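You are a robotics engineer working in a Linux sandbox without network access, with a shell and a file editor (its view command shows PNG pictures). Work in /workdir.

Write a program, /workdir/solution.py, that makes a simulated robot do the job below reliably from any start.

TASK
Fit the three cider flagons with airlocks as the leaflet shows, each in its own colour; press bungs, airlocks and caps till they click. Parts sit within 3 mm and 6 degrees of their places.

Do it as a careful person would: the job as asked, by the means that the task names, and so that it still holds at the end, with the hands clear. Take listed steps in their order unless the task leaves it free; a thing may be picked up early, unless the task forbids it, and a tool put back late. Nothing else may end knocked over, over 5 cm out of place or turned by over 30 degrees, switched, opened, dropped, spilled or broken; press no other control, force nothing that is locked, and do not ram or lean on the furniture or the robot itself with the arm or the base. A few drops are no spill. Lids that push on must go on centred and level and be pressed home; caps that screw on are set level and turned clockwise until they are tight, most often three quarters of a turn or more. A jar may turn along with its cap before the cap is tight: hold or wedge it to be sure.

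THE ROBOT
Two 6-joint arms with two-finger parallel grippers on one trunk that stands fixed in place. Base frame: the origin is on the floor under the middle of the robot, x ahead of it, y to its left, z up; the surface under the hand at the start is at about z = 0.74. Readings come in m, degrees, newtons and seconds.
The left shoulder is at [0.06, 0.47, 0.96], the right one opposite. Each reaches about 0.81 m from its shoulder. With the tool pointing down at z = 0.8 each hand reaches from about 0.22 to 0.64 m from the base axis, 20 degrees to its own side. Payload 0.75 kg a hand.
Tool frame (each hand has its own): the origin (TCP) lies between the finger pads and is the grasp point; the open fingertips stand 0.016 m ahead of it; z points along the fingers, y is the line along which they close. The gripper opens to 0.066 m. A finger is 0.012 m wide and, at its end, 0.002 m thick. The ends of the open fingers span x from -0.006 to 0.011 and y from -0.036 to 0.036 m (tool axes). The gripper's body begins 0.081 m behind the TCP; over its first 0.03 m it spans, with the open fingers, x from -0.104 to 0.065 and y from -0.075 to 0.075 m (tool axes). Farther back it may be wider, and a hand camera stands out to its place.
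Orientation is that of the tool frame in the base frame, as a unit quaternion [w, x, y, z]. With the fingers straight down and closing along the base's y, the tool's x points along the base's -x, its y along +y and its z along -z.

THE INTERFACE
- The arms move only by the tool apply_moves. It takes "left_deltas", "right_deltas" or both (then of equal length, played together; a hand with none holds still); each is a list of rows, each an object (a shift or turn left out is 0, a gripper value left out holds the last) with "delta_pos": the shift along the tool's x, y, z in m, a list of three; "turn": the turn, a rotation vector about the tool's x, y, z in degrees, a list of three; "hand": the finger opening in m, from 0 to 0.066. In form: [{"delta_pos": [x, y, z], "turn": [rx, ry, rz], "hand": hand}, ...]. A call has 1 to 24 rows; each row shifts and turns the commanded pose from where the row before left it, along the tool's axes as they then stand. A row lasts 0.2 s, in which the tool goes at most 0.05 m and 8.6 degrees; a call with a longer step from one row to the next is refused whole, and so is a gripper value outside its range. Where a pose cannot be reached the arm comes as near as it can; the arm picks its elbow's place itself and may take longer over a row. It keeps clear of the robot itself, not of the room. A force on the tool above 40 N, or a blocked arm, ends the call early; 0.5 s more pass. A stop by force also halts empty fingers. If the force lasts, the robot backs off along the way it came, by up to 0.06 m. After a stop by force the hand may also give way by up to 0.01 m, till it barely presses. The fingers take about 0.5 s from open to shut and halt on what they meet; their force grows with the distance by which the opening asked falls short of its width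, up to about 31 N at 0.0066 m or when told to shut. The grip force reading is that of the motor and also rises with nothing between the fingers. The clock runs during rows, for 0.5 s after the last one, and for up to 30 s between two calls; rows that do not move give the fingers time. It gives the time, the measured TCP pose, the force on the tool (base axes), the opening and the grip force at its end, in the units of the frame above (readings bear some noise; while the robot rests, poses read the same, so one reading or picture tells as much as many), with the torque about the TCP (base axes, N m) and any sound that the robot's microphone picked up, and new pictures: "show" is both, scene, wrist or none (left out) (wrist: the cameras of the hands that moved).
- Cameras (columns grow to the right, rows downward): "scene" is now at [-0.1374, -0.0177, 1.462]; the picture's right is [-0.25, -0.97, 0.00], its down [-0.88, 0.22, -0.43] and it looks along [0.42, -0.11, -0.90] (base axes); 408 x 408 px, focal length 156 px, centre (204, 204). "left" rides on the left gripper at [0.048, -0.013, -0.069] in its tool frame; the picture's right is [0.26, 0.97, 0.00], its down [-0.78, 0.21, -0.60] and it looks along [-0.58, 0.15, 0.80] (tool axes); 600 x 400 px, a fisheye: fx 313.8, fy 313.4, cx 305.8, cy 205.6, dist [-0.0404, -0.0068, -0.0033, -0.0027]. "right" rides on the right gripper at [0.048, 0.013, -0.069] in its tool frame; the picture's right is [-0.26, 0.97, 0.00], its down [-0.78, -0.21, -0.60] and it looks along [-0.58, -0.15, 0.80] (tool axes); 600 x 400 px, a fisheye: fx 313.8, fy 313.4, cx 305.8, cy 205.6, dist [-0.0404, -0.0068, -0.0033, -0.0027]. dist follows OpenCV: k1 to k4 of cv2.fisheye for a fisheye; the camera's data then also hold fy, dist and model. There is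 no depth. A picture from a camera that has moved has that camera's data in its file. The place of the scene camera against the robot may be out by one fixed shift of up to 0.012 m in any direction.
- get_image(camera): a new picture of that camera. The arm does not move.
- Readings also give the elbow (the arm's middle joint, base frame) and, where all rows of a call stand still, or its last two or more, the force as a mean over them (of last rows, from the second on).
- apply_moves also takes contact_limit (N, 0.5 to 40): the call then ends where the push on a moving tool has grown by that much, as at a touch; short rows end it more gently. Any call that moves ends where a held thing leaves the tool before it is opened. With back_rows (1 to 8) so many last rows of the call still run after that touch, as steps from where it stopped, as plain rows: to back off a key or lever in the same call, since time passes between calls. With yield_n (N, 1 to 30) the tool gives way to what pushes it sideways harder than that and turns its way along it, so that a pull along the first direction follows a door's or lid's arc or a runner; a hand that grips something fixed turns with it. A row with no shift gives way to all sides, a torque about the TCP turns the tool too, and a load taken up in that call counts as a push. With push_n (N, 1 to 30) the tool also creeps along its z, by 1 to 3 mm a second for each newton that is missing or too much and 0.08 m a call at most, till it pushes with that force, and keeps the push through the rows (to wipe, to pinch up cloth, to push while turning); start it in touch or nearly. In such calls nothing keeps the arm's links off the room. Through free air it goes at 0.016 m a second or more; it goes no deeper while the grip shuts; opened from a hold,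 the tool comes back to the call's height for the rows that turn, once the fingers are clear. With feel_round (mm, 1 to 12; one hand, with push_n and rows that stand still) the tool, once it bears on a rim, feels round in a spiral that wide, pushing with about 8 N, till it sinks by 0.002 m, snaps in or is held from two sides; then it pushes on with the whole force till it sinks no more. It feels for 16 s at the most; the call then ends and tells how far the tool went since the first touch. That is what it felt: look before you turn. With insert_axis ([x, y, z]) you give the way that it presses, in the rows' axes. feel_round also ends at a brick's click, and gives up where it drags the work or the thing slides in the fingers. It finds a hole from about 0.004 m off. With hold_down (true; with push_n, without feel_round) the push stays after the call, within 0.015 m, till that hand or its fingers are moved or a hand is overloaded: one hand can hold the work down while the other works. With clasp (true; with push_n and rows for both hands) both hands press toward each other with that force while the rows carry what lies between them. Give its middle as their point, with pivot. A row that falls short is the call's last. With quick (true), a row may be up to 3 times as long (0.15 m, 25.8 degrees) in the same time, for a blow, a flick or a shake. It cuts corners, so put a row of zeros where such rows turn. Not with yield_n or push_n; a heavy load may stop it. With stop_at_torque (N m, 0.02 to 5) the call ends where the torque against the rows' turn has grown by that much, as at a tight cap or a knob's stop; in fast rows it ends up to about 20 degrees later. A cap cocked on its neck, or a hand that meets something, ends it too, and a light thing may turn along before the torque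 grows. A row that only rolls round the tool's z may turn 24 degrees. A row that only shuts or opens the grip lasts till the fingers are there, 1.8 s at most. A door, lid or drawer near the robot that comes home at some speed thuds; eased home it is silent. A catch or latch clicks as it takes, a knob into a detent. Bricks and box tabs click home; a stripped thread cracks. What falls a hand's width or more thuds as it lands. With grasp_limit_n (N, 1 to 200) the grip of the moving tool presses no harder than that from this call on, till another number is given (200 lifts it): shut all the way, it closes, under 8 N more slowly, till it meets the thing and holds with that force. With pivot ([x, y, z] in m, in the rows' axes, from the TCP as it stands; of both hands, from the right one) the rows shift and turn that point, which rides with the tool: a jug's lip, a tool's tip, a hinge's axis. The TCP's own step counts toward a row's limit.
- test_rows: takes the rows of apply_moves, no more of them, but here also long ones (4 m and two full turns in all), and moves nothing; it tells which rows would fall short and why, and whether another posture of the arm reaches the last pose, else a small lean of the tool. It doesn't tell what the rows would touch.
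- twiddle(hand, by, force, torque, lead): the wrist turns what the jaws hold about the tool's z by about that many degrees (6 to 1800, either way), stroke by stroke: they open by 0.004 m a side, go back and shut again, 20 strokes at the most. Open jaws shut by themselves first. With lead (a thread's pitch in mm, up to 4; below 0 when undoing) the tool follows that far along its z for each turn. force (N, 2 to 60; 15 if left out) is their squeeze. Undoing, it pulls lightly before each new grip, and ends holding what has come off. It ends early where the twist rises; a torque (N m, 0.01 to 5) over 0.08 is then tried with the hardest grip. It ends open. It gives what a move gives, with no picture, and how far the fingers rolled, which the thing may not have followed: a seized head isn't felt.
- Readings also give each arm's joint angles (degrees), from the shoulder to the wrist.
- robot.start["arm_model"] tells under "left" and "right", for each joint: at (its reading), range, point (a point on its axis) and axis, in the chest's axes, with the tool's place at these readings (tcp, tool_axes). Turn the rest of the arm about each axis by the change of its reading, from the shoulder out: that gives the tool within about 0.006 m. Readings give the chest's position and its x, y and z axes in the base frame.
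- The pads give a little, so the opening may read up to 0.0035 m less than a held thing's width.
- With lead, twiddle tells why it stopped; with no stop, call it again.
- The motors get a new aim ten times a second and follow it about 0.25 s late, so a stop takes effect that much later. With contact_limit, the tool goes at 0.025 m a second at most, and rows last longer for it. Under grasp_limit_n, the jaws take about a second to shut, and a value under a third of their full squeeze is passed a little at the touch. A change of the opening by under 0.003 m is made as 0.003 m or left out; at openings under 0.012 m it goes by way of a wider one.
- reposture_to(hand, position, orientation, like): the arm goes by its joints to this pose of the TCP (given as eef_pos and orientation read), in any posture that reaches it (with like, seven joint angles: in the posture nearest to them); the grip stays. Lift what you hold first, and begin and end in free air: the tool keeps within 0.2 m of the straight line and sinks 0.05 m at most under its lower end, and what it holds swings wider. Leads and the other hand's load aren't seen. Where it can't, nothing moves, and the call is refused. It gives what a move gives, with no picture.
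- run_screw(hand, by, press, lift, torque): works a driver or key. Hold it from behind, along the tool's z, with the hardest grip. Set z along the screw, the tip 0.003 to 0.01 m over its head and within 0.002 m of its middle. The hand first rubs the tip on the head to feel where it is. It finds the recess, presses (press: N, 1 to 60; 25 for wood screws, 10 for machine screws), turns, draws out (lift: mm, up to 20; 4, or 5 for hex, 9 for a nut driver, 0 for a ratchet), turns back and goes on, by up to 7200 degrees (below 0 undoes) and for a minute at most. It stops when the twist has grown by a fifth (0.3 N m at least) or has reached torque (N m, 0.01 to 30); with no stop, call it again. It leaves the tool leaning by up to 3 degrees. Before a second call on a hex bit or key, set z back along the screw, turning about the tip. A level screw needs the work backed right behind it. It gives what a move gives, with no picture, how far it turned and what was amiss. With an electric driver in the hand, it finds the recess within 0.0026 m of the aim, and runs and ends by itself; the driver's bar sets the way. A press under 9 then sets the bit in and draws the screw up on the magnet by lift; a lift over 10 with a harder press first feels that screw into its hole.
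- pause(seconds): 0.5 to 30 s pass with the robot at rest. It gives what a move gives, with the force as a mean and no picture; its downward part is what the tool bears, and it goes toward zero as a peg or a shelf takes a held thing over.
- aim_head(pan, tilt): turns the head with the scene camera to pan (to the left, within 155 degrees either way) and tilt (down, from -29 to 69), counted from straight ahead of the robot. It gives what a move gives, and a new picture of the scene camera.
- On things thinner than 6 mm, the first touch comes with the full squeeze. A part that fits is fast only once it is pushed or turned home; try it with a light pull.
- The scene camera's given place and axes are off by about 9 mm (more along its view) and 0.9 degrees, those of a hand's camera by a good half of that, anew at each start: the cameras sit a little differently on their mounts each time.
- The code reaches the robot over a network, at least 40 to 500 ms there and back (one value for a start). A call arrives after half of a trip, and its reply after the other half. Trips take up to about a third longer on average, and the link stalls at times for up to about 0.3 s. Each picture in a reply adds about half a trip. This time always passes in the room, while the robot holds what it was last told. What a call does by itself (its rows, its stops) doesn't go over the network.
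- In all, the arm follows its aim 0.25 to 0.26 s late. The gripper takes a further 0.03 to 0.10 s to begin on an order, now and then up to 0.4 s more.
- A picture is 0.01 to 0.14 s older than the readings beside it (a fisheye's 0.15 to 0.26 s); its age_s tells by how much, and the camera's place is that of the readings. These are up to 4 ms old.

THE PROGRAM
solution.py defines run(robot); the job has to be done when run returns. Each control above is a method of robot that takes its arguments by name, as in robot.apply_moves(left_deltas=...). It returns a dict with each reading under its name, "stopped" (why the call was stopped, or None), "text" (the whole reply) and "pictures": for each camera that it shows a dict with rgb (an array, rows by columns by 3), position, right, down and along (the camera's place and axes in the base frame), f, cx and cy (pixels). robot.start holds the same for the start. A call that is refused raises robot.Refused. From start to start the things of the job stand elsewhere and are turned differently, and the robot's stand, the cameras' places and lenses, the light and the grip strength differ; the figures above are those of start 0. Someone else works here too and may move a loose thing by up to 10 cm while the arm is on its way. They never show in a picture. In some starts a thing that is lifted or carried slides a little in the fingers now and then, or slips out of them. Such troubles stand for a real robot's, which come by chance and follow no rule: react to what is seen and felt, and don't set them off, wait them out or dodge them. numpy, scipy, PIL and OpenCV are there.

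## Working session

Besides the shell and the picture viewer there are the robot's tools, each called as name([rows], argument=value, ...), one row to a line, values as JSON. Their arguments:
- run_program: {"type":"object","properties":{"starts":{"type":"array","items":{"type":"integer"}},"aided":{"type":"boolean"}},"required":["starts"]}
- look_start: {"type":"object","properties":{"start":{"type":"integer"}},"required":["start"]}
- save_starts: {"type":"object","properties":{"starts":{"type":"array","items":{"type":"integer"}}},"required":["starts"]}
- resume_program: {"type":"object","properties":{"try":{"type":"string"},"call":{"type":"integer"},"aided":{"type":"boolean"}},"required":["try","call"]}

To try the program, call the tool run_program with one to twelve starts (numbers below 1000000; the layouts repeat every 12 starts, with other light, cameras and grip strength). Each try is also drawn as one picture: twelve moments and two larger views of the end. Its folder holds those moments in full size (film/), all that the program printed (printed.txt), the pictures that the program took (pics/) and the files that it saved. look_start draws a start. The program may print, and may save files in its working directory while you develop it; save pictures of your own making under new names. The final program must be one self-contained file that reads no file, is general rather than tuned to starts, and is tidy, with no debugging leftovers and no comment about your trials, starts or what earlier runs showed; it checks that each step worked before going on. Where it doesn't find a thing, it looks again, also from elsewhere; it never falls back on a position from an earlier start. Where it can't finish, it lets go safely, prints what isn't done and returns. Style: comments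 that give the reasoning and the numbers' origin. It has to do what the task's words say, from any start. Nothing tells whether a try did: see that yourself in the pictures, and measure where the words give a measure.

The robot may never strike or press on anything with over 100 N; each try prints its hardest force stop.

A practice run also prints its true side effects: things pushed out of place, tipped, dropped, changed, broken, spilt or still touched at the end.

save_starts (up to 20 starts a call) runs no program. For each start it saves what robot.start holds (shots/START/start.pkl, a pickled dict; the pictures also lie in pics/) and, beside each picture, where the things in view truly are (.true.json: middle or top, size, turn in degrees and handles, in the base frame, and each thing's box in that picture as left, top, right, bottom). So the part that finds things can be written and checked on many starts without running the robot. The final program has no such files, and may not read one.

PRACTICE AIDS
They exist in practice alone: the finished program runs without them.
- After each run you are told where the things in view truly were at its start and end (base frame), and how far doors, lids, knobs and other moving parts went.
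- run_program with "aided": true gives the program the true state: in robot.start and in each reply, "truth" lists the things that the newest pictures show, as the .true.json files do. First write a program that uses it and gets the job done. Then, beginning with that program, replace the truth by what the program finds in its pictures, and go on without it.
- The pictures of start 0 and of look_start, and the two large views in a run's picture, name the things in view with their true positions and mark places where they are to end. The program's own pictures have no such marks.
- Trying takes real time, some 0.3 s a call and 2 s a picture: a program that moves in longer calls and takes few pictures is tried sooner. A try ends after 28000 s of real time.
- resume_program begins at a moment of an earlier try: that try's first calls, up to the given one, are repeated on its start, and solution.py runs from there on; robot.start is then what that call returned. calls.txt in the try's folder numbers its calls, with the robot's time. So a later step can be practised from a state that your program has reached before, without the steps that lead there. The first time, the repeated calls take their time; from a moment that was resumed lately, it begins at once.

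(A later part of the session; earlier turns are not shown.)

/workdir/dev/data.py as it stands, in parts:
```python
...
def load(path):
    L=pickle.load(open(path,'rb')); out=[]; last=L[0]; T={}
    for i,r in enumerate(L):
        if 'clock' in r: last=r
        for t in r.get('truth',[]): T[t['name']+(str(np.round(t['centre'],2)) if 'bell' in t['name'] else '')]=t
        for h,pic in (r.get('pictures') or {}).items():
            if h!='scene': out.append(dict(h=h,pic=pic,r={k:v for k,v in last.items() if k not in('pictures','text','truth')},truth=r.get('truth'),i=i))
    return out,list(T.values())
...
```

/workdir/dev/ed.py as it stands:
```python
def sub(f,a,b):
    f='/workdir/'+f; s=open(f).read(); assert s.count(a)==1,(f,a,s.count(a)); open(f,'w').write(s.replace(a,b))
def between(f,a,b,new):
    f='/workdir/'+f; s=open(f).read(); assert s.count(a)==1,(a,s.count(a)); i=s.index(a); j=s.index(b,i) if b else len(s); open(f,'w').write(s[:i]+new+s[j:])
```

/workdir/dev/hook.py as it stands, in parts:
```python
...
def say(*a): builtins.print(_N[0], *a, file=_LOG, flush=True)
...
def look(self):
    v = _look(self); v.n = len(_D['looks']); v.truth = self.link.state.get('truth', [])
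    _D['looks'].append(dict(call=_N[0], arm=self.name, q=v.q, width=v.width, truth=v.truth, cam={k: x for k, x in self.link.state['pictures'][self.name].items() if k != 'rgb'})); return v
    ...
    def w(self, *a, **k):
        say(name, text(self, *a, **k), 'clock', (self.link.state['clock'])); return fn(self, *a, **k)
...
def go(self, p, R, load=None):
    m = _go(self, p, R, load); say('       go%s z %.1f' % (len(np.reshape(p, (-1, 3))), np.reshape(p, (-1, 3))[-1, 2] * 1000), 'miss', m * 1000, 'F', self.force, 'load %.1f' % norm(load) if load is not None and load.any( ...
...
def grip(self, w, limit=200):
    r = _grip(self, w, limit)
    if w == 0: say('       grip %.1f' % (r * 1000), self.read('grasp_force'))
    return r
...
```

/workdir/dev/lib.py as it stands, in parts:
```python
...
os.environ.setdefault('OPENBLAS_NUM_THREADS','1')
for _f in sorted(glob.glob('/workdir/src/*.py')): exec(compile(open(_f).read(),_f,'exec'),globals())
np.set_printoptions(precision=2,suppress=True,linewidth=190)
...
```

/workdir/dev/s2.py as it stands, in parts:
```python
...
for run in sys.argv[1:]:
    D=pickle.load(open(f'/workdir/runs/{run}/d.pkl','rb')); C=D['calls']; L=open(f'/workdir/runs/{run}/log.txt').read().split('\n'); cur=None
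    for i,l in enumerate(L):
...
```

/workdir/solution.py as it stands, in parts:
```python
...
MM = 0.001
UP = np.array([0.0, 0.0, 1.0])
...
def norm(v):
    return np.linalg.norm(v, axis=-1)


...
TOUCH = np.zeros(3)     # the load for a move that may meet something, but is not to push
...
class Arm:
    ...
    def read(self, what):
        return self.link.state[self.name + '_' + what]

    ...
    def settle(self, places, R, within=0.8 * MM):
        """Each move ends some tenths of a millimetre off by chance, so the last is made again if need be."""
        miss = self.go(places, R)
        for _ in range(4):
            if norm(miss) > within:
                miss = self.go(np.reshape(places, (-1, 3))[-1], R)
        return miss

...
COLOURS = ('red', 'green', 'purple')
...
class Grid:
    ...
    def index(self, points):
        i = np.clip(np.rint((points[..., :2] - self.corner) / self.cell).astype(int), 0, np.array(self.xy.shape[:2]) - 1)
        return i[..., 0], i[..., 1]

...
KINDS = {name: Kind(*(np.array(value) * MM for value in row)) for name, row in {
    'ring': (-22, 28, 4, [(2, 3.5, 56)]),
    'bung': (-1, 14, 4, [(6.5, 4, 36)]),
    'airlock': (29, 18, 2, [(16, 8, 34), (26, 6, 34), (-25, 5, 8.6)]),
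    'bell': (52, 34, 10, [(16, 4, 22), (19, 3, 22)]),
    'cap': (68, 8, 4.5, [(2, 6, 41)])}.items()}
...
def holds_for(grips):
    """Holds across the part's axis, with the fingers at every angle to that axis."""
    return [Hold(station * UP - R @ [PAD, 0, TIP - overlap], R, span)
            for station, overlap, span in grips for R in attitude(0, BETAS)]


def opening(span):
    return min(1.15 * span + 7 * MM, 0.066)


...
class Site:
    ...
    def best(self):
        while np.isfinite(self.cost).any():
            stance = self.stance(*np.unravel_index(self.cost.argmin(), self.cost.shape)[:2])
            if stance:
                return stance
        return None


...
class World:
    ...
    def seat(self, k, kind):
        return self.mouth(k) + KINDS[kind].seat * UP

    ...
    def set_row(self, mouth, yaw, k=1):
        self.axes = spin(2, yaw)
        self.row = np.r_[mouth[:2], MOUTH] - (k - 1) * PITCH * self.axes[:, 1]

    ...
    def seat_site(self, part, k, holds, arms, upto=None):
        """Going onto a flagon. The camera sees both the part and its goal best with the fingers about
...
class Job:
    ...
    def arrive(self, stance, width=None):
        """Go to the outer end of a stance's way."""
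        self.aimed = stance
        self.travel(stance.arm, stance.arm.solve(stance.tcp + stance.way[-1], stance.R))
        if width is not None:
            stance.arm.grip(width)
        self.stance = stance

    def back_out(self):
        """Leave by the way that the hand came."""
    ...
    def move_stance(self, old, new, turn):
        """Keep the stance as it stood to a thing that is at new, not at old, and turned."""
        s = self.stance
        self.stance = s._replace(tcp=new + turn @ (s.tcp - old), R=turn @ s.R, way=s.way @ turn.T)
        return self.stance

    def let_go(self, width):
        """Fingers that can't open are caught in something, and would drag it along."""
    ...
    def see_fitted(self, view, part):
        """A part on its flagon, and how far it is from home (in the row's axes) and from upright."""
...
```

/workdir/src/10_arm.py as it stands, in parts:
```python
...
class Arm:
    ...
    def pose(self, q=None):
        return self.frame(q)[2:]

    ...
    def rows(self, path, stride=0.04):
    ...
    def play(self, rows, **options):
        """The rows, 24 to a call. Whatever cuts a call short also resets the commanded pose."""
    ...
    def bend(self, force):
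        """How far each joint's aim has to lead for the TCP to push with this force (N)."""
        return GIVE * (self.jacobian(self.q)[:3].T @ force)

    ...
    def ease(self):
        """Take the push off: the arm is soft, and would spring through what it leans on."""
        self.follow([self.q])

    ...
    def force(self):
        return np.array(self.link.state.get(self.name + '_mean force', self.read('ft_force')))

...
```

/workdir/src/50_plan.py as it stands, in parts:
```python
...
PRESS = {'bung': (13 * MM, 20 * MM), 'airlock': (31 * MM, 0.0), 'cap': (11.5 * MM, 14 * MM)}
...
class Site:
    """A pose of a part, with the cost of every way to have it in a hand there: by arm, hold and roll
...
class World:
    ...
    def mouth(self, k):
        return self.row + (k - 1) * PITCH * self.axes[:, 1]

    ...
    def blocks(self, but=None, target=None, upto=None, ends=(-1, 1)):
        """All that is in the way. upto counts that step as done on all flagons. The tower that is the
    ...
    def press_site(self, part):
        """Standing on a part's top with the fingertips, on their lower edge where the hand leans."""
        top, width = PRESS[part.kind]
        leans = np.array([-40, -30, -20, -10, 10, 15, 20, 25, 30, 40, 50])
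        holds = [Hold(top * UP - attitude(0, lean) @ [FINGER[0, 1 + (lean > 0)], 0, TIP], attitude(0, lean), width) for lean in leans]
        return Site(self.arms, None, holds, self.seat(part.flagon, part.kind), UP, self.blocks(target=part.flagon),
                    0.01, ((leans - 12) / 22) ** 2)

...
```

```bash
cd /workdir/dev; cat > mkres.py <<'E'
"""mkres.py RUN... : dev build + calibration of those runs + exp.py (for resume_program)"""
import sys,pickle,glob,numpy as np,re
src=''.join(open(f).read() for f in sorted(glob.glob('/workdir/src/*.py')))+open('/workdir/dev/hook.py').read()
cal={}
for run in sys.argv[2:]:
    D=pickle.load(open(f'/workdir/runs/{run}/d.pkl','rb')); cal[run]=({h:[a.tolist() for a in c] for h,c in D['cal'].items()},{c['clock']:i+1 for i,c in enumerate(D['calls'])} and [c['right_eef_pos'] for c in D['calls']][-1])
open('/workdir/solution.py','w').write(src+'\nCAL=%r\n'%cal+'''
def resumed(robot):
    robot.start['pictures']={}
    for h in ('left','right'): robot.start['pictures'].update(robot.get_image(camera=h)['pictures'])
    job=Job(robot); cal=min(CAL.values(),key=lambda c:norm(np.subtract(c[1],robot.start['right_eef_pos'])))[0]
    for a in job.arms: a.error,a.lens,a.lens_axes=(np.array(x) for x in cal[a.name])
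    return job
'''+open(sys.argv[1]).read())
E
cat > exp_pull.py <<'E'
def _run(robot):
    job=resumed(robot); w=job.world; truth=robot.get_image(camera='scene')['truth']
    c=[t for t in truth if t['name']=='green dust cap'][0]['centre']; w.set_row(np.array(c),0); w.colours=['purple','green','red']
    for i,p in enumerate(w.parts):
        k=w.colours.index(p.colour) if p.colour in COLOURS else i%3; p.flagon,p.pos=k,w.seat(k,p.kind)
    for k in (1,2,0):
        p=[p for p in w.parts if p.kind=='cap' and p.flagon==k][0]
        st=w.seat_site(p,k,holds_for(KINDS['cap'].grips),job.arms).best(); arm=st.arm
        st=st._replace(tcp=st.tcp-4.5*MM*UP); job.arrive(st,opening(st.hold.span))
        f=job.see_fitted(arm.look(),p)[0]; st=job.move_stance(p.pos,f.pos,np.eye(3))
        arm.go(st.tcp+st.way[:0:-1],st.R); arm.settle(st.tcp,st.R); arm.grip(0)
        for z in range(2,20,2): arm.go(st.tcp+z*MM*UP,st.R,TOUCH)
        say('PRINT',p.colour,[(t['name'],t['centre'][2]) for t in arm.look().truth if t['name'].startswith(p.colour)])
        arm.go(st.tcp+5*MM*UP,st.R,TOUCH); job.let_go(opening(st.hold.span)); job.back_out()
E
python mkres.py exp_pull.py 031_start35 031_start24; cd ..; python -c "import solution"
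```

```text
(no output)
```

resume_program(try="031_start35", call=723, aided=true)

```text
start 35: the program ran to its end; ended at 1342 s after 69 calls; force stops 0; side effects: none; picture: runs/032_start35/film.png
truly, at the start (base frame, m): red neck ring middle [0.287, -0.126, 0.746], turned -15.0 degrees; float bell middle [0.392, -0.728, 0.761], turned -9.0 degrees; green neck ring middle [0.252, 0.121, 0.746], turned -87.0 degrees; float bell middle [0.293, -0.493, 0.761], turned 117.0 degrees; purple neck ring middle [0.581, 0.011, 0.746], turned 133.0 degrees; float bell middle [0.333, -0.615, 0.761], turned -2.0 degrees; red bung middle [0.549, 0.207, 0.753], turned -129.0 degrees; red airlock middle [0.55, -0.412, 0.757], turned -174.0 degrees; red dust cap middle [0.317, -0.763, 0.751], turned 18.0 degrees; green bung middle [0.563, -0.156, 0.753], turned 74.0 degrees; green airlock middle [0.52, -0.52, 0.757], turned -60.0 degrees; green dust cap middle [0.554, -0.615, 0.751], turned 141.0 degrees; purple bung middle [0.542, -0.243, 0.753], turned 58.0 degrees; purple airlock middle [0.29, -0.377, 0.757], turned 114.0 degrees; purple dust cap middle [0.511, -0.334, 0.751], turned 13.0 degrees; flagon carrier middle [0.4, -0.25, 0.81], turned -90.0 degrees
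truly, at the end (base frame, m): red neck ring middle [0.399, -0.141, 0.858], turned 82.0 degrees; float bell middle [0.401, -0.142, 0.933], turned 140.0 degrees; green neck ring middle [0.4, -0.25, 0.858], turned 123.0 degrees; float bell middle [0.399, -0.251, 0.933], turned -78.0 degrees; purple neck ring middle [0.401, -0.36, 0.858], turned 59.0 degrees; red bung middle [0.4, -0.14, 0.88], turned -120.0 degrees; red airlock middle [0.4, -0.14, 0.91], turned -173.0 degrees; red dust cap middle [0.4, -0.14, 0.949], turned -149.0 degrees; green bung middle [0.4, -0.25, 0.88], turned 51.0 degrees; green airlock middle [0.4, -0.25, 0.91], turned -167.0 degrees; green dust cap middle [0.4, -0.25, 0.949], turned -144.0 degrees; purple bung middle [0.4, -0.36, 0.88], turned 33.0 degrees; purple airlock middle [0.4, -0.36, 0.91], turned 175.0 degrees; purple dust cap middle [0.4, -0.36, 0.949], turned -115.0 degrees; flagon carrier middle [0.4, -0.25, 0.81], turned -90.0 degrees; airlock stand middle [0.395, -0.57, 0.753], turned -90.0 degrees
```

```bash
cd /workdir/runs; grep -E "PRINT|!!|grip|go1|Trace" 032_start35/log.txt | cut -c1-170
```

```text
6        go1 z 963.0 miss [0.4 0.2 1.1] F [0.3 0.6 4.6] 
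7        go1 z 963.0 miss [-0.1 -0.1  0.2] F [3.2 2.  1.2] 
8        grip 39.6 31.4
9        go1 z 965.0 miss [0.  0.2 0.7] F [ 3.4  3.4 -0.4] 
10        go1 z 967.0 miss [-0.2 -0.4 -0.3] F [-0.4  0.  -7.7] 
11        go1 z 969.0 miss [ 0.2 -0.3 -1.1] F [ 1.5  0.8 -6.1] 
12        go1 z 971.0 miss [ 0.2 -0.1 -0.3] F [ 3.9  2.5 -4.9] 
13        go1 z 973.0 miss [-0.5 -0.5 -0.9] F [ 1.5  0.8 -6.3] 
14        go1 z 975.0 miss [-0.1 -0.1 -0.7] F [-7.2 -6.3 -2.4] 
15        go1 z 977.0 miss [ 0.4  0.3 -0. ] F [ 0.5  1.  -6.6] 
16        go1 z 979.0 miss [0.8 0.4 0.5] F [ 0.5 -0.8 -7.2] 
17        go1 z 981.0 miss [ 0.5  0.3 -1. ] F [ 0.1  0.6 -6.7] 
18 PRINT green [('green neck ring', 0.858), ('green bung', 0.897), ('green airlock', 0.927), ('green dust cap', 0.966)]
19        go1 z 968.0 miss [2.7 1.2 5.5] F [ 2.9  2.1 15.9] 
26        go1 z 962.2 miss [ 0.5 -0.8 -1. ] F [1.8 1.  4.5] 
27        go1 z 962.2 miss [-0.8  0.4 -0.9] F [ 3.6  3.  -3.9] 
28        go1 z 962.2 miss [-0.8  0.  -0.6] F [-4.9 -4.6 -0.2] 
29        go1 z 962.2 miss [0.1 0.5 1.7] F [-8.5 -8.5 -2.4] 
30        go1 z 962.2 miss [ 0.  -0.2 -0.4] F [ 8.7 11.7  0.3] 
31        grip 38.7 31.0
32        go1 z 964.2 miss [0.1 0.1 0.1] F [-7.2 -6.7 -3.5] 
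33        go1 z 966.2 miss [ 0.1  0.1 -0.3] F [-4.8 -3.8 -4.6] 
34        go1 z 968.2 miss [-0.2  0.1 -1.8] F [ 2.6  3.1 -8.3] 
35        go1 z 970.2 miss [-0.1  0.  -0.4] F [ 0.  -0.5 -6.8] 
36        go1 z 972.2 miss [ 0.2  0.1 -1.7] F [ 1.3  0.8 -7.4] 
37        go1 z 974.2 miss [-0.5 -0.2 -0.9] F [-0.2  1.  -6.8] 
38        go1 z 976.2 miss [ 0.1 -0.3 -0. ] F [-0.1 -0.1 -7. ] 
39        go1 z 978.2 miss [0.5 0.  1. ] F [-0.2  0.2 -5.8] 
40        go1 z 980.2 miss [ 0.4 -0.3  0.1] F [ 9.9 11.   0. ] 
41 PRINT red [('red neck ring', 0.858), ('red bung', 0.898), ('red airlock', 0.928), ('red dust cap', 0.966)]
42        go1 z 967.2 miss [ 0.3 -0.  -1. ] F [0.8 2.1 3.6] 
49        go1 z 963.2 miss [ 0.7 -0.1 -0.6] F [0.6 0.6 4.2] 
50        go1 z 963.2 miss [ 0.7 -0.5 -0.5] F [ 1.9  1.6 -5. ] 
51        go1 z 963.2 miss [ 0.7 -0.5 -0.3] F [ 1.5  0.6 -2.2] 
52        go1 z 963.2 miss [-0.3 -0.4 -0.4] F [ 1.3  0.  -1.8] 
53        grip 39.2 31.2
54   !! pop None 
54        go1 z 965.2 miss [-0.3 -0.1  0.4] F [ 1.1  0.6 -7.5] 
55        go1 z 967.2 miss [-0.6 -0.5 -0.3] F [ 1.   1.  -8.2] 
56        go1 z 969.2 miss [-0.4 -0.5 -0.1] F [ 0.9  1.3 -7. ] 
57        go1 z 971.2 miss [-1.1 -0.5 -1. ] F [ 1.6  0.3 -7.1] 
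58        go1 z 973.2 miss [-1.  -0.7 -0.9] F [ 0.9  0.3 -6.8] 
59        go1 z 975.2 miss [-0.4 -0.2 -0.9] F [ 2.   1.1 -6.9] 
60        go1 z 977.2 miss [-0.8 -0.4 -1. ] F [ 1.6 -0.3 -6.2] 
61        go1 z 979.2 miss [-0.9 -0.5 -0.9] F [ 1.1  0.6 -7. ] 
62        go1 z 981.2 miss [-0.9 -0.5 -0.2] F [ 2.5  0.6 -4.7] 
63 PRINT purple [('purple neck ring', 0.858), ('purple bung', 0.897), ('purple airlock', 0.927), ('purple dust cap', 0.966)]
64        go1 z 968.2 miss [ 0.3 -0.1  0.6] F [1.1 0.5 5.2] 
```

```bash
cd /workdir/dev; cat > exp_lib.py <<'E'
def setup(robot):
    job=resumed(robot); w=job.world; truth=robot.get_image(camera='scene')['truth']
    c=[t for t in truth if t['name']=='green bung'][0]['centre']; w.set_row(np.array(c),0); w.colours=['purple','green','red']
    for i,p in enumerate(w.parts):
        k=w.colours.index(p.colour) if p.colour in COLOURS else i%3; p.flagon,p.pos=k,w.seat(k,p.kind)
    return job
def cap_of(job,k): return [p for p in job.world.parts if p.kind=='cap' and p.flagon==k][0]
def rearm(job,k):
    w=job.world; p=cap_of(job,k)
    st=w.seat_site(p,k,holds_for(KINDS['cap'].grips),job.arms).best(); arm=st.arm
    st=st._replace(tcp=st.tcp-4.5*MM*UP); job.arrive(st,opening(st.hold.span))
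    f=job.see_fitted(arm.look(),p)[0]; st=job.move_stance(w.seat(k,'cap'),f.pos,np.eye(3))
    arm.go(st.tcp+st.way[:0:-1],st.R); arm.settle(st.tcp,st.R); arm.grip(0,20)
    arm.go(st.tcp+4*MM*UP,st.R,TOUCH); job.let_go(opening(st.hold.span)); job.back_out()
def above(job,k,width,shift=(0,0,0)):
    p=cap_of(job,k); PRESS['cap']=(11.5*MM,width*MM); st=job.world.press_site(p).best(); arm=st.arm
    job.arrive(st,0.02); v=arm.look(); f=job.see_fitted(v,p)[0]; arm.grip(width*MM); job.link.flagon=k
    st=job.move_stance(job.world.seat(k,'cap'),f.pos+st.R@np.array(shift)*[MM,MM,0],np.eye(3))
    say('PRINT z',[t['centre'][2] for t in v.truth if t['name'].startswith(p.colour)])
    arm.go(st.tcp+st.way[:0:-1],st.R); arm.settle(st.tcp+4*MM*UP,st.R); arm.go(st.tcp-1.5*MM*UP,st.R,TOUCH)
    return arm,st
def step(arm,F,p0,out):
    r=arm.play(arm.rows([arm.aim+arm.bend(np.array(F,float))])+[{},{}]); d=(arm.pose()[0]-p0)*1000
    out.append('%.0f(%.1f,%.1f,%.1f)%s'%(arm.force[2],*d,'<%s>'%r['heard'] if r.get('heard') else '')); return str(r.get('heard'))
E
cat exp_lib.py > exp.py; cat >> exp.py <<'E'
def _run(robot):
    job=setup(robot)
    for k,width,shift,side in [(1,0,(0,0,0),(0,1)),(1,0,(0,0,0),(1,0)),(1,0,(0,12,0),(0,1)),(1,14,(0,0,0),(0,-1)),(2,0,(0,0,0),(-1,0)),(2,0,(0,8,0),(0,1)),(2,14,(0,0,0),(0,1)),(2,0,(0,0,0),(0,-1))]:
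        rearm(job,k); arm,st=above(job,k,width,shift); p0=arm.pose()[0]; out=[]; popped=False
        while arm.force[2]<28 and len(out)<14 and not popped: popped='pop' in step(arm,-3.5*UP,p0,out)
        if not popped:
            for _ in range(3): step(arm,4*UP,p0,out)
            out.append('SIDE')
            for _ in range(12):
                if 'pop' in step(arm,np.r_[side,0]*1.0,p0,out): break
        say('PRINT',k,width,shift,side,' '.join(out)); arm.ease(); job.back_out()
E
python mkres.py exp.py 031_start35
```

```text
(no output)
```

resume_program(try="031_start35", call=723, aided=true)

```text
start 35: the program ran to its end; ended at 1719 s after 341 calls; force stops 0; side effects: none; picture: runs/033_start35/film.png
truly, at the start (base frame, m): red neck ring middle [0.287, -0.126, 0.746], turned -15.0 degrees; float bell middle [0.392, -0.728, 0.761], turned -9.0 degrees; green neck ring middle [0.252, 0.121, 0.746], turned -87.0 degrees; float bell middle [0.293, -0.493, 0.761], turned 117.0 degrees; purple neck ring middle [0.581, 0.011, 0.746], turned 133.0 degrees; float bell middle [0.333, -0.615, 0.761], turned -2.0 degrees; red bung middle [0.549, 0.207, 0.753], turned -129.0 degrees; red airlock middle [0.55, -0.412, 0.757], turned -174.0 degrees; red dust cap middle [0.317, -0.763, 0.751], turned 18.0 degrees; green bung middle [0.563, -0.156, 0.753], turned 74.0 degrees; green airlock middle [0.52, -0.52, 0.757], turned -60.0 degrees; green dust cap middle [0.554, -0.615, 0.751], turned 141.0 degrees; purple bung middle [0.542, -0.243, 0.753], turned 58.0 degrees; purple airlock middle [0.29, -0.377, 0.757], turned 114.0 degrees; purple dust cap middle [0.511, -0.334, 0.751], turned 13.0 degrees; flagon carrier middle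 [0.4, -0.25, 0.81], turned -90.0 degrees
truly, at the end (base frame, m): red neck ring middle [0.399, -0.141, 0.858], turned 82.0 degrees; green neck ring middle [0.4, -0.25, 0.858], turned 123.0 degrees; purple neck ring middle [0.401, -0.36, 0.858], turned 59.0 degrees; float bell middle [0.4, -0.36, 0.932], turned 163.0 degrees; red bung middle [0.4, -0.14, 0.88], turned -119.0 degrees; red airlock middle [0.4, -0.14, 0.91], turned -172.0 degrees; red dust cap middle [0.4, -0.14, 0.949], turned -148.0 degrees; green bung middle [0.399, -0.25, 0.88], turned 56.0 degrees; green airlock middle [0.399, -0.25, 0.91], turned -161.0 degrees; green dust cap middle [0.399, -0.25, 0.949], turned -138.0 degrees; purple bung middle [0.4, -0.36, 0.879], turned 33.0 degrees; purple airlock middle [0.4, -0.36, 0.909], turned 176.0 degrees; purple dust cap middle [0.4, -0.36, 0.948], turned -115.0 degrees; flagon carrier middle [0.4, -0.25, 0.81], turned -90.0 degrees; leaflet middle [0.716, -0.319, 0.873], turned -92.0 degrees
```

```bash
cd /workdir/runs; grep -E "PRINT|Trace|Error|Setback" 033_start35/log.txt | cut -c1-700;  grep '!!' 033_start35/log.txt | cut -c1-30 | tr -s ' \n' ' '
```

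```text
16 PRINT z [0.858, 0.88, 0.91, 0.949]
43 PRINT 1 0 (0, 0, 0) (0, 1) 14(1.4,0.9,-0.4) 15(1.3,0.7,-0.5) 20(0.6,-0.2,-0.9) 21(0.5,-0.8,-0.9) 25(0.1,-0.3,-1.7) 30(0.0,-0.3,-1.7) 20(-0.8,-0.6,-1.4) 18(-0.7,-0.6,-1.3) 12(-0.7,-0.6,-1.3) SIDE 10(-0.7,-0.5,-1.3) 9(-0.6,-0.4,-1.3) 13(-0.7,-0.1,-1.3) 14(-0.7,-0.1,-1.4) 12(-0.8,-0.0,-1.5) 11(-0.8,0.1,-1.5) 10(-0.9,0.3,-1.4) 9(-0.7,0.9,-1.3) 15(-1.1,1.6,-1.5) 11(-1.1,1.9,-1.3) 10(-1.5,2.8,-1.2) 9(-1.6,3.2,-1.1)
58 PRINT z [0.858, 0.88, 0.91, 0.949]
83 PRINT 1 0 (0, 0, 0) (1, 0) 10(0.1,0.1,-0.4) 13(-0.3,-0.1,-0.4) 17(0.2,-0.1,-0.4) 20(-0.3,0.8,-1.0) 22(-0.7,0.1,-1.0) 26(-0.2,-0.7,-1.8) 32(-0.2,-0.7,-2.0) 27(-0.2,-0.7,-1.9) 22(-0.2,-0.7,-1.8) 18(-0.2,-0.6,-1.8) SIDE 16(-0.1,-0.7,-1.8) 18(0.0,-0.6,-1.8) 17(0.0,-0.6,-1.8) 17(0.0,-0.6,-1.8) 15(0.1,-0.6,-1.7) 21(1.0,-0.2,-1.7) 20(1.1,-0.4,-1.7) 19(1.1,-0.4,-1.7) 13(1.3,-0.5,-1.6) 15(1.5,-0.6,-1.6) 15(1.7,-0.7,-1.4) 13(1.9,-0.8,-1.3)
99 PRINT z [0.858, 0.88, 0.91, 0.949]
124 PRINT 1 0 (0, 12, 0) (0, 1) 10(0.0,0.7,-1.0) 14(-0.2,0.8,-1.1) 17(-1.0,1.3,-1.3) 18(-2.0,1.5,-1.9) 27(-2.2,1.9,-2.1) 26(-2.5,1.8,-2.1) 32(-2.5,1.8,-2.5) 30(-2.7,1.8,-2.4) 23(-3.0,1.7,-2.0) 21(-2.7,1.9,-2.0) SIDE 21(-2.7,1.9,-2.0) 20(-2.9,2.2,-2.0) 18(-3.4,2.9,-1.7) 16(-3.4,3.0,-1.7) 20(-3.2,3.6,-2.2) 19(-3.3,3.7,-2.2) 15(-3.2,3.8,-2.1) 14(-3.3,4.0,-2.1) 16(-3.2,4.1,-2.2) 15(-3.4,4.5,-2.2) 14(-3.5,5.0,-2.0) 16(-3.4,6.4,-1.9)
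140 PRINT z [0.858, 0.88, 0.91, 0.949]
168 PRINT 1 14 (0, 0, 0) (0, -1) 11(0.4,-0.4,-0.4) 15(0.7,-0.7,-0.9) 17(0.7,-0.9,-1.0) 23(0.5,-1.0,-1.2) 23(0.2,-0.8,-2.1) 24(0.2,-0.8,-2.2) 31(0.2,-0.9,-2.3) 29(0.1,-1.0,-2.3) 20(-0.1,-1.1,-2.2) 15(0.0,-1.1,-2.1) SIDE 15(0.0,-1.2,-2.1) 17(0.1,-1.3,-2.1) 19(0.2,-1.5,-2.0) 22(0.2,-1.5,-2.0) 19(0.2,-1.6,-2.0) 20(0.2,-1.7,-2.0) 22(0.0,-1.9,-2.1) 19(-0.3,-2.5,-2.0) 21(-0.3,-2.8,-1.9) 22(-0.3,-2.9,-1.9) 24(-0.4,-3.1,-1.8) 24(-0.1,-3.8,-1.8)
184 PRINT z [0.858, 0.88, 0.91, 0.949]
209 PRINT 2 0 (0, 0, 0) (-1, 0) 9(0.0,0.3,-0.5) 12(0.0,0.3,-0.8) 16(-0.1,0.2,-1.0) 21(-0.5,0.3,-1.0) 24(0.2,-0.2,-1.8) 28(0.4,-0.2,-1.9) 26(0.2,-0.2,-1.9) 22(0.2,-0.2,-1.9) 10(-0.6,-0.5,-1.8) SIDE 12(-0.5,-0.4,-1.8) 14(-0.5,-0.4,-1.9) 13(-0.6,-0.3,-1.9) 11(-0.7,-0.2,-2.0) 15(-0.9,-0.1,-1.9) 17(-1.0,0.0,-2.0) 16(-1.3,0.0,-2.0) 20(-1.5,0.0,-2.0) 21(-1.7,-0.1,-1.9) 21(-3.3,0.1,-1.5) 21(-5.1,1.7,-1.0) 21(-5.4,1.8,-1.0)
226 PRINT z [0.858, 0.88, 0.91, 0.949]
250 PRINT 2 0 (0, 8, 0) (0, 1) 14(-0.4,0.9,-0.8) 15(-0.6,0.9,-0.9) 19(-0.7,1.2,-1.0) 22(-1.2,1.0,-1.4) 23(-1.5,0.6,-1.5) 30(-1.7,0.5,-1.6) 24(-2.1,0.5,-1.5) 21(-2.1,0.6,-1.4) 15(-2.0,0.6,-1.3) SIDE 12(-1.9,0.7,-1.1) 11(-2.1,0.5,-0.7) 13(-1.9,0.8,-0.7) 13(-1.9,0.9,-0.8) 10(-2.0,1.4,-0.9) 11(-2.3,2.2,-1.1) 13(-2.2,3.3,-1.1) 14(-2.3,3.4,-1.1) 11(-2.4,3.7,-1.1) 9(-2.6,4.1,-1.0) 11(-2.9,4.8,-1.0) 10(-2.9,5.0,-1.0)
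267 PRINT z [0.858, 0.88, 0.91, 0.949]
292 PRINT 2 14 (0, 0, 0) (0, 1) 9(0.1,-0.1,-0.1) 13(0.1,-0.2,-0.2) 20(0.0,-0.4,-0.4) 21(-0.2,-0.4,-0.4) 24(-0.4,-0.5,-1.4) 25(-0.4,-0.7,-1.4) 30(-0.5,-0.7,-1.4) 25(-0.5,-0.7,-1.3) 25(-0.5,-0.7,-1.3) 19(-0.5,-0.7,-1.3) SIDE 19(-0.6,-0.6,-1.2) 17(-0.7,-0.5,-1.2) 18(-0.7,-0.5,-1.2) 15(-0.6,-0.5,-1.2) 14(-0.7,-0.4,-1.2) 22(-0.1,0.3,-1.2) 22(-0.3,0.3,-1.2) 18(-0.4,0.5,-1.3) 14(-0.5,0.8,-1.1) 14(-0.6,0.9,-1.1) 12(-0.5,1.2,-1.1) 18(-0.4,2.1,-0.8)
309 PRINT z [0.858, 0.88, 0.91, 0.949]
336 PRINT 2 0 (0, 0, 0) (0, -1) 10(0.2,0.2,-0.4) 11(0.0,0.1,-0.5) 13(-0.4,-0.0,-0.4) 18(-1.0,-0.9,-0.7) 19(-1.4,-1.3,-1.0) 20(-2.5,-0.8,-1.0) 21(-2.6,-1.8,-1.0) 27(-2.8,-1.7,-1.0) 31(-2.8,-2.1,-1.1) 25(-3.0,-2.0,-1.0) 20(-2.9,-1.9,-1.0) 17(-2.8,-1.9,-0.9) SIDE 15(-2.8,-1.9,-0.8) 18(-2.8,-1.9,-0.9) 21(-2.6,-2.2,-0.9) 23(-2.0,-2.8,-1.0) 23(-1.7,-3.3,-0.9) 20(-1.3,-4.3,-0.9) 23(-1.4,-4.5,-0.8) 21(-1.7,-5.1,-0.7) 20(-1.8,-5.2,-0.7) 22(-1.6,-5.6,-0.7) 24(-1.6,-5.8,-0.7) 22(-1.2,-7.1,-0.8)
```

```bash
cd /workdir/dev; python - <<'E'
from ed import *
sub('dev/exp_lib.py',"def rearm(job,k):","def rearm(job,k,h=4):")
sub('dev/exp_lib.py',"    arm.go(st.tcp+4*MM*UP,st.R,TOUCH); job.let_go(","    arm.go(st.tcp+h*MM*UP,st.R,TOUCH); say('PRINT lifted',zs(arm.look(),p))\n    for z in np.arange(h-3,2,-3): arm.go(st.tcp+z*MM*UP,st.R,TOUCH)\n    job.let_go(")
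sub('dev/exp_lib.py',"def cap_of(","def zs(v,p): return [(t['centre'][2],t['tilt']) for t in v.truth if t['name'].startswith(p.colour) and 'ring' not in t['name']]\ndef cap_of(")
sub('dev/exp_lib.py',"    say('PRINT z',[t['centre'][2] for t in v.truth if t['name'].startswith(p.colour)])\n","    say('PRINT z',zs(v,p))\n")
sub('dev/exp_lib.py',"return str(r.get('heard'))","\n    if r.get('heard') and not SEEN: SEEN.append(1); say('PRINT',[l for l in r['text'].split('\\n') if 'heard' in l])\n    return str(r.get('heard'))\nSEEN=[]")
E
cat exp_lib.py > exp.py; cat >> exp.py <<'E'
def down(job,k,width=0,side=None,top=31):
    arm,st=above(job,k,width); p0=arm.pose()[0]; out=[]; popped=False
    while arm.force[2]<top and len(out)<14 and not popped: popped='pop' in step(arm,-3.5*UP,p0,out)
    if side and not popped:
        for _ in range(4): step(arm,4*UP,p0,out)
        out.append('SIDE')
        for _ in range(10):
            if 'pop' in step(arm,np.r_[side,0]*1.0,p0,out): break
    say('PRINT',k,width,side,' '.join(out)); arm.ease(); job.back_out(); say('PRINT after',zs(arm.look(),cap_of(job,k)))
def _run(robot):
    job=setup(robot)
    down(job,0); down(job,0,0,(0,1)); down(job,0)
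    for h in (4,8,13,17):
        rearm(job,1,h); down(job,1)
    rearm(job,1,4); rearm(job,0,4); down(job,0)
E
python mkres.py exp.py 031_start35; cd ..; python -c "import solution"
```

```text
(no output)
```

resume_program(try="031_start35", call=723, aided=true)

```text
start 35: the program ran to its end; ended at 1580 s after 239 calls; force stops 0; side effects: none; picture: runs/034_start35/film.png
truly, at the start (base frame, m): red neck ring middle [0.287, -0.126, 0.746], turned -15.0 degrees; float bell middle [0.392, -0.728, 0.761], turned -9.0 degrees; green neck ring middle [0.252, 0.121, 0.746], turned -87.0 degrees; float bell middle [0.293, -0.493, 0.761], turned 117.0 degrees; purple neck ring middle [0.581, 0.011, 0.746], turned 133.0 degrees; float bell middle [0.333, -0.615, 0.761], turned -2.0 degrees; red bung middle [0.549, 0.207, 0.753], turned -129.0 degrees; red airlock middle [0.55, -0.412, 0.757], turned -174.0 degrees; red dust cap middle [0.317, -0.763, 0.751], turned 18.0 degrees; green bung middle [0.563, -0.156, 0.753], turned 74.0 degrees; green airlock middle [0.52, -0.52, 0.757], turned -60.0 degrees; green dust cap middle [0.554, -0.615, 0.751], turned 141.0 degrees; purple bung middle [0.542, -0.243, 0.753], turned 58.0 degrees; purple airlock middle [0.29, -0.377, 0.757], turned 114.0 degrees; purple dust cap middle [0.511, -0.334, 0.751], turned 13.0 degrees; flagon carrier middle [0.4, -0.25, 0.81], turned -90.0 degrees
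truly, at the end (base frame, m): red neck ring middle [0.399, -0.141, 0.858], turned 82.0 degrees; float bell middle [0.399, -0.141, 0.932], turned 141.0 degrees; green neck ring middle [0.4, -0.25, 0.858], turned 123.0 degrees; float bell middle [0.399, -0.251, 0.933], turned -79.0 degrees; purple neck ring middle [0.401, -0.36, 0.858], turned 59.0 degrees; red bung middle [0.399, -0.141, 0.879], turned -120.0 degrees; red airlock middle [0.399, -0.141, 0.909], turned -173.0 degrees; red dust cap middle [0.399, -0.141, 0.948], turned -149.0 degrees; green bung middle [0.4, -0.25, 0.88], turned 51.0 degrees; green airlock middle [0.4, -0.25, 0.91], turned -167.0 degrees; green dust cap middle [0.4, -0.25, 0.949], turned -144.0 degrees; purple bung middle [0.399, -0.36, 0.879], turned 33.0 degrees; purple airlock middle [0.399, -0.36, 0.909], turned 176.0 degrees; purple dust cap middle [0.399, -0.36, 0.948], turned -115.0 degrees; flagon carrier middle [0.4, -0.25, 0.81], turned -90.0 degrees; airlock stand middle [0.395, -0.57, 0.753], turned -90.0 degrees
```

```bash
cd /workdir/runs; grep -E 'PRINT|Trace|Error|Setback|!!' 034_start35/log.txt | cut -c1-520
```

```text
5 PRINT z [(0.879, 0), (0.909, 0), (0.948, 0)]
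15 PRINT 0 0 None 16(0.2,-0.0,-0.3) 19(0.1,-0.0,-0.4) 20(0.1,-0.1,-0.5) 24(0.0,-0.1,-0.5) 27(-0.1,-0.2,-0.5) 32(-0.2,-0.3,-0.5)
18 PRINT after [(0.879, 0), (0.909, 0), (0.948, 0)]
22 PRINT z [(0.879, 0), (0.909, 0), (0.948, 0)]
48 PRINT 0 0 (0, 1) 8(-0.0,-0.0,-0.1) 13(-0.0,-0.0,-0.2) 19(-0.1,-0.2,-0.4) 21(-0.1,-0.2,-0.4) 23(-0.1,-0.3,-0.4) 29(-0.1,-0.6,-0.8) 35(-0.1,-0.5,-0.8) 29(-0.1,-0.5,-0.8) 26(-0.1,-0.5,-0.7) 21(-0.2,-0.4,-0.6) 13(-0.3,-0.4,-0.4) SIDE 14(0.0,-0.3,-0.5) 19(0.0,-0.2,-0.5) 18(0.1,-0.1,-0.5) 17(0.1,-0.2,-0.5) 17(0.1,-0.2,-0.4) 16(0.1,-0.1,-0.4) 13(0.1,-0.1,-0.4) 14(0.1,-0.1,-0.4) 13(0.2,-0.0,-0.4) 14(0.2,0.1,-0.4)
51 PRINT after [(0.879, 0), (0.909, 0), (0.948, 0)]
55 PRINT z [(0.879, 0), (0.909, 0), (0.948, 0)]
69 PRINT 0 0 None 8(0.1,-0.1,-0.5) 12(0.1,-0.4,-0.5) 14(0.0,-0.4,-0.6) 21(0.0,-0.5,-0.7) 22(0.1,-0.5,-0.8) 27(0.0,-0.6,-0.9) 32(0.0,-0.7,-0.9)
72 PRINT after [(0.879, 0), (0.909, 0), (0.948, 0)]
80 PRINT lifted [(0.884, 1), (0.914, 1), (0.953, 1)]
86 PRINT z [(0.88, 0), (0.91, 0), (0.949, 0)]
97 PRINT 1 0 None 7(0.0,0.0,-0.2) 10(-0.2,-0.2,-0.4) 19(0.2,0.2,-0.7) 20(-1.0,-0.5,-1.1) 22(-0.5,-0.3,-1.6) 27(-0.4,-0.4,-1.7) 30(-0.4,-0.5,-1.8) 34(-0.4,-0.5,-1.8)
100 PRINT after [(0.879, 0), (0.909, 0), (0.948, 0)]
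110 PRINT lifted [(0.886, 0), (0.916, 0), (0.955, 0)]
117 PRINT z [(0.88, 0), (0.91, 0), (0.949, 0)]
129 PRINT 1 0 None 10(0.1,-0.1,-0.4) 16(0.2,0.2,-0.4) 19(0.3,-0.1,-0.6) 24(-0.0,-0.2,-1.0) 23(-0.1,-0.5,-1.6) 26(0.2,-0.5,-1.7) 32(0.1,-0.6,-1.8)
132 PRINT after [(0.879, 0), (0.909, 0), (0.948, 0)]
143 PRINT lifted [(0.892, 0), (0.922, 0), (0.961, 0)]
152 PRINT z [(0.88, 0), (0.91, 0), (0.949, 0)]
162 PRINT 1 0 None 11(0.3,0.4,-0.4) 12(0.2,0.2,-0.3) 20(-0.1,0.1,-0.5) 20(-0.7,-0.4,-0.9) 24(-0.4,-0.2,-1.7) 32(-0.2,-0.3,-1.8)
165 PRINT after [(0.879, 0), (0.909, 0), (0.948, 0)]
173 PRINT lifted [(0.895, 1), (0.925, 1), (0.964, 1)]
183 PRINT z [(0.88, 0), (0.91, 0), (0.949, 0)]
194 PRINT 1 0 None 11(0.1,0.4,-0.4) 18(0.3,0.7,-0.3) 18(-0.0,0.6,-0.5) 23(-0.6,0.6,-0.9) 24(0.0,-0.1,-1.7) 27(0.0,-0.2,-1.8) 30(-0.1,-0.3,-1.8) 33(-0.2,-0.4,-1.9)
197 PRINT after [(0.879, 0), (0.909, 0), (0.948, 0)]
205 PRINT lifted [(0.885, 0), (0.915, 0), (0.954, 0)]
214   !! pop None 
215 PRINT lifted [(0.884, 0), (0.914, 0), (0.952, 0)]
221 PRINT z [(0.88, 0), (0.91, 0), (0.949, 0)]
233 PRINT 0 0 None 9(0.1,-0.3,-0.4) 16(0.5,-0.2,-0.7) 17(0.3,-0.3,-0.8) 22(-0.3,0.3,-1.3) 23(-0.5,0.2,-1.8) 27(-0.7,-0.3,-2.0) 29(-0.7,-0.4,-2.1) 33(-0.8,-0.4,-2.2)
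236 PRINT after [(0.879, 0), (0.909, 0), (0.948, 0)]
```

```bash
cd /workdir/dev; cat >> exp_lib.py <<'E'
def down(job,k,width=0,side=None,top=31,shift=(0,0,0),back=4):
    arm,st=above(job,k,width,shift); p0=arm.pose()[0]; out=[]; popped=False
    while arm.force[2]<top and len(out)<14 and not popped: popped='pop' in step(arm,-3.5*UP,p0,out)
    if side and not popped:
        for _ in range(back): step(arm,4*UP,p0,out)
        out.append('SIDE')
        for _ in range(16):
            popped='pop' in step(arm,np.r_[side,0]*1.0,p0,out)
            if popped: break
    if popped:
        for _ in range(4):
            if arm.force[2]<29: step(arm,-3.5*UP,p0,out)
    say('PRINT',k,width,shift,side,' '.join(out)); arm.ease(); job.back_out(); say('PRINT after',zs(arm.look(),cap_of(job,k))); return popped
E
cat exp_lib.py > exp.py; cat >> exp.py <<'E'
def bung_push(job,k):
    w=job.world; p=[p for p in w.parts if p.kind=='bung' and p.flagon==k][0]
    holds=[h for h in holds_for([(7*MM,6*MM,36*MM)]) if abs(h.R[2,2])<0.6]
    st=Site(job.arms,None,holds,w.seat(k,'bung'),UP,w.blocks(target=k)[:-1] and [b for b in w.blocks() if norm(b.xy[:2]-w.mouth(k)[:2])>.01 or b.top<.87],0.0).best(); arm=st.arm
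    job.arrive(st,0.055); f=job.see_fitted(arm.look(),p)[0]; st=job.move_stance(w.seat(k,'bung'),f.pos,np.eye(3))
    arm.go(st.tcp+st.way[:0:-1],st.R); arm.settle(st.tcp,st.R); arm.grip(0); p0=arm.pose()[0]; out=[]; say('PRINT gripped',arm.read('width'))
    arm.go(p0+3*MM*UP,st.R,TOUCH); arm.go(p0-MM*UP,st.R,TOUCH)
    while arm.force[2]<28 and len(out)<10 and arm.pose()[0][2]>p0[2]-.007: step(arm,-3.5*UP,p0,out)
    say('PRINT bung',' '.join(out)); arm.ease(); job.let_go(.055); job.back_out(); say('PRINT after',zs(arm.look(),p))
def _run(robot):
    job=setup(robot)
    for s in (6,10,14):
        if down(job,0,shift=(0,s,0)): break
    rearm(job,1,45); down(job,1)
    bung_push(job,2)
E
sed -i 's/for z in np.arange(h-3,2,-3)/for z in np.arange(min(h-3,18),2,-3)/' exp.py
python mkres.py exp.py 031_start35; cd ..; python -c "import solution"
```

```text
(no output)
```

resume_program(try="031_start35", call=723, aided=true)

```text
start 35: the program ran to its end; ended at 1372 s after 88 calls; force stops 1, the hardest at 40 N; side effects: none; picture: runs/035_start35/film.png
truly, at the start (base frame, m): red neck ring middle [0.287, -0.126, 0.746], turned -15.0 degrees; float bell middle [0.392, -0.728, 0.761], turned -9.0 degrees; green neck ring middle [0.252, 0.121, 0.746], turned -87.0 degrees; float bell middle [0.293, -0.493, 0.761], turned 117.0 degrees; purple neck ring middle [0.581, 0.011, 0.746], turned 133.0 degrees; float bell middle [0.333, -0.615, 0.761], turned -2.0 degrees; red bung middle [0.549, 0.207, 0.753], turned -129.0 degrees; red airlock middle [0.55, -0.412, 0.757], turned -174.0 degrees; red dust cap middle [0.317, -0.763, 0.751], turned 18.0 degrees; green bung middle [0.563, -0.156, 0.753], turned 74.0 degrees; green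 airlock middle [0.52, -0.52, 0.757], turned -60.0 degrees; green dust cap middle [0.554, -0.615, 0.751], turned 141.0 degrees; purple bung middle [0.542, -0.243, 0.753], turned 58.0 degrees; purple airlock middle [0.29, -0.377, 0.757], turned 114.0 degrees; purple dust cap middle [0.511, -0.334, 0.751], turned 13.0 degrees; flagon carrier middle [0.4, -0.25, 0.81], turned -90.0 degrees
truly, at the end (base frame, m): red neck ring middle [0.399, -0.141, 0.858], turned 82.0 degrees; float bell middle [0.399, -0.141, 0.932], turned 141.0 degrees; green neck ring middle [0.4, -0.25, 0.858], turned 123.0 degrees; purple neck ring middle [0.401, -0.36, 0.858], turned 59.0 degrees; float bell middle [0.4, -0.36, 0.932], turned 163.0 degrees; red bung middle [0.399, -0.141, 0.879], turned -120.0 degrees; red airlock middle [0.399, -0.141, 0.909], turned -173.0 degrees; red dust cap middle [0.399, -0.141, 0.948], turned -149.0 degrees; green bung middle [0.4, -0.25, 0.879], turned 51.0 degrees; green airlock middle [0.4, -0.249, 0.909], turned -167.0 degrees; green dust cap middle [0.399, -0.249, 0.948], turned -144.0 degrees; purple bung middle [0.4, -0.36, 0.879], turned 33.0 degrees; purple airlock middle [0.4, -0.36, 0.909], turned 176.0 degrees; purple dust cap middle [0.4, -0.36, 0.948], turned -115.0 degrees; flagon carrier middle [0.4, -0.25, 0.81], turned -90.0 degrees; leaflet middle [0.716, -0.319, 0.873], turned -92.0 degrees
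CRASH
```

```bash
cd /workdir/runs; grep -E 'PRINT|Trace|Error|Setback|!!' 035_start35/log.txt | cut -c1-420
```

```text
5 PRINT z [(0.879, 0), (0.909, 0), (0.948, 0)]
17 PRINT 0 0 (0, 6, 0) None 16(0.2,-0.1,-0.3) 19(0.2,-0.1,-0.3) 23(-0.0,-0.2,-0.4) 26(0.1,-0.2,-0.4) 28(-0.1,-0.3,-0.4) 31(-0.2,-0.4,-0.4) 37(-0.1,-0.3,-0.5)
20 PRINT after [(0.879, 0), (0.909, 0), (0.948, 0)]
24 PRINT z [(0.879, 0), (0.909, 0), (0.948, 0)]
34 PRINT 0 0 (0, 10, 0) None 14(0.2,0.1,-0.4) 16(0.1,0.1,-0.3) 19(-0.0,0.0,-0.4) 23(-0.1,-0.0,-0.5) 28(-0.1,-0.0,-0.5) 30(-0.2,0.0,-0.7) 32(-0.3,-0.1,-0.7)
37 PRINT after [(0.879, 0), (0.909, 0), (0.948, 0)]
41 PRINT z [(0.879, 0), (0.909, 0), (0.948, 0)]
51 PRINT 0 0 (0, 14, 0) None 7(-0.1,-0.0,-0.4) 14(0.0,-0.0,-0.8) 17(0.0,-0.1,-0.9) 20(-0.0,-0.0,-0.9) 25(-0.0,-0.0,-1.0) 28(0.1,-0.0,-1.1) 34(0.1,-0.2,-1.2)
54 PRINT after [(0.879, 0), (0.909, 0), (0.948, 0)]
62 PRINT lifted [(0.925, 2), (0.955, 2), (0.993, 2)]
74 PRINT z [(0.88, 0), (0.91, 0), (0.949, 0)]
85   !! None stopped in row 3 (right hand): the force on the tool passed its limit at 40 N (the reading 
85 Traceback (most recent call last):
    raise Setback(reply['stopped'])
<run_path>.Setback: stopped in row 3 (right hand): the force on the tool passed its limit at 40 N (the readings are from after the stop); the commanded pose is now the measured one
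```

```bash
cd /workdir/dev; python - <<'E'
from ed import *
between('dev/exp.py','def _run(robot):',None,'''def _run(robot):
    job=setup(robot)
    for f in (lambda:down(job,0,side=(0,1),top=14,back=0),lambda:bung_push(job,2),lambda:rearm(job,2,4)):
        try: f()
        except Exception: say('PRINT',traceback.format_exc()[-300:]); job.back_out()
''')
sub('dev/exp.py',"np.r_[side,0]*1.0","np.r_[side,0]*1.5")
E
python mkres.py exp.py 031_start35; cd ..; python -c "import solution"
```

```text
(no output)
```

resume_program(try="031_start35", call=723, aided=true)

```text
start 35: the program ran to its end; ended at 1349 s after 64 calls; force stops 0; side effects: none; picture: runs/036_start35/film.png
truly, at the start (base frame, m): red neck ring middle [0.287, -0.126, 0.746], turned -15.0 degrees; float bell middle [0.392, -0.728, 0.761], turned -9.0 degrees; green neck ring middle [0.252, 0.121, 0.746], turned -87.0 degrees; float bell middle [0.293, -0.493, 0.761], turned 117.0 degrees; purple neck ring middle [0.581, 0.011, 0.746], turned 133.0 degrees; float bell middle [0.333, -0.615, 0.761], turned -2.0 degrees; red bung middle [0.549, 0.207, 0.753], turned -129.0 degrees; red airlock middle [0.55, -0.412, 0.757], turned -174.0 degrees; red dust cap middle [0.317, -0.763, 0.751], turned 18.0 degrees; green bung middle [0.563, -0.156, 0.753], turned 74.0 degrees; green airlock middle [0.52, -0.52, 0.757], turned -60.0 degrees; green dust cap middle [0.554, -0.615, 0.751], turned 141.0 degrees; purple bung middle [0.542, -0.243, 0.753], turned 58.0 degrees; purple airlock middle [0.29, -0.377, 0.757], turned 114.0 degrees; purple dust cap middle [0.511, -0.334, 0.751], turned 13.0 degrees; flagon carrier middle [0.4, -0.25, 0.81], turned -90.0 degrees
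truly, at the end (base frame, m): red neck ring middle [0.399, -0.141, 0.858], turned 82.0 degrees; green neck ring middle [0.4, -0.25, 0.858], turned 123.0 degrees; float bell middle [0.399, -0.251, 0.932], turned -78.0 degrees; purple neck ring middle [0.401, -0.359, 0.858], turned 59.0 degrees; float bell middle [0.4, -0.36, 0.932], turned 163.0 degrees; red bung middle [0.4, -0.14, 0.88], turned -119.0 degrees; red airlock middle [0.4, -0.14, 0.91], turned -172.0 degrees; red dust cap middle [0.4, -0.14, 0.949], turned -148.0 degrees; green bung middle [0.399, -0.25, 0.879], turned 50.0 degrees; green airlock middle [0.399, -0.25, 0.909], turned -167.0 degrees; green dust cap middle [0.399, -0.25, 0.948], turned -144.0 degrees; purple bung middle [0.4, -0.36, 0.879], turned 33.0 degrees; purple airlock middle [0.4, -0.36, 0.909], turned 176.0 degrees; purple dust cap middle [0.4, -0.36, 0.948], turned -115.0 degrees; flagon carrier middle [0.4, -0.25, 0.81], turned -90.0 degrees; leaflet middle [0.716, -0.319, 0.873], turned -92.0 degrees
```

```bash
cd /workdir/runs; grep -E 'PRINT|Trace|Error|Setback|!!|arrive' 036_start35/log.txt | cut -c1-520
```

```text
0 arrive right lean 10 roll 0 cost 0.0 q [ 20  -4 112  -5  62   2] clock 1252.7
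5 PRINT z [(0.879, 0), (0.909, 0), (0.948, 0)]
25 PRINT 0 0 (0, 0, 0) (0, 1) 15(0.5,-0.0,-0.5) SIDE 12(0.5,-0.0,-0.5) 10(0.3,-0.0,-0.4) 10(0.4,0.2,-0.3) 11(0.4,0.3,-0.3) 11(0.3,0.4,-0.3) 9(0.4,0.4,-0.3) 7(0.4,0.5,-0.3) 7(0.2,1.2,-0.1) 9(0.5,2.6,0.1) 8(0.3,3.5,-0.1) 7(0.4,3.7,-0.2) 10(1.2,5.7,-0.3) 5(0.8,7.7,-0.0) 5(0.7,8.8,0.1) 7(0.5,10.3,0.2) 6(0.5,11.2,-0.0)
28 PRINT after [(0.879, 0), (0.909, 0), (0.948, 0)]
28 arrive right lean -70 roll 0 cost 0.0 q [  64   22  128 -123   52  -29] clock 1292.0
35 PRINT gripped 0.0345
46 PRINT bung 9(0.1,-0.0,-0.2) 12(0.1,-0.0,-0.2) 15(0.1,-0.1,-0.2) 18(0.3,-0.2,-0.4) 20(0.3,-0.2,-0.4) 21(0.5,-0.3,-1.6) 23(0.3,-0.3,-1.8) 24(-0.1,-0.5,-3.2) 28(-0.5,-0.5,-4.8)
50 PRINT after [(0.88, 0), (0.91, 0), (0.949, 0)]
50 arrive right lean 10 roll 0 cost 0.0 q [46 18 86 -4 66 -2] clock 1327.4
59 PRINT lifted [(0.886, 1), (0.916, 1), (0.955, 1)]
```

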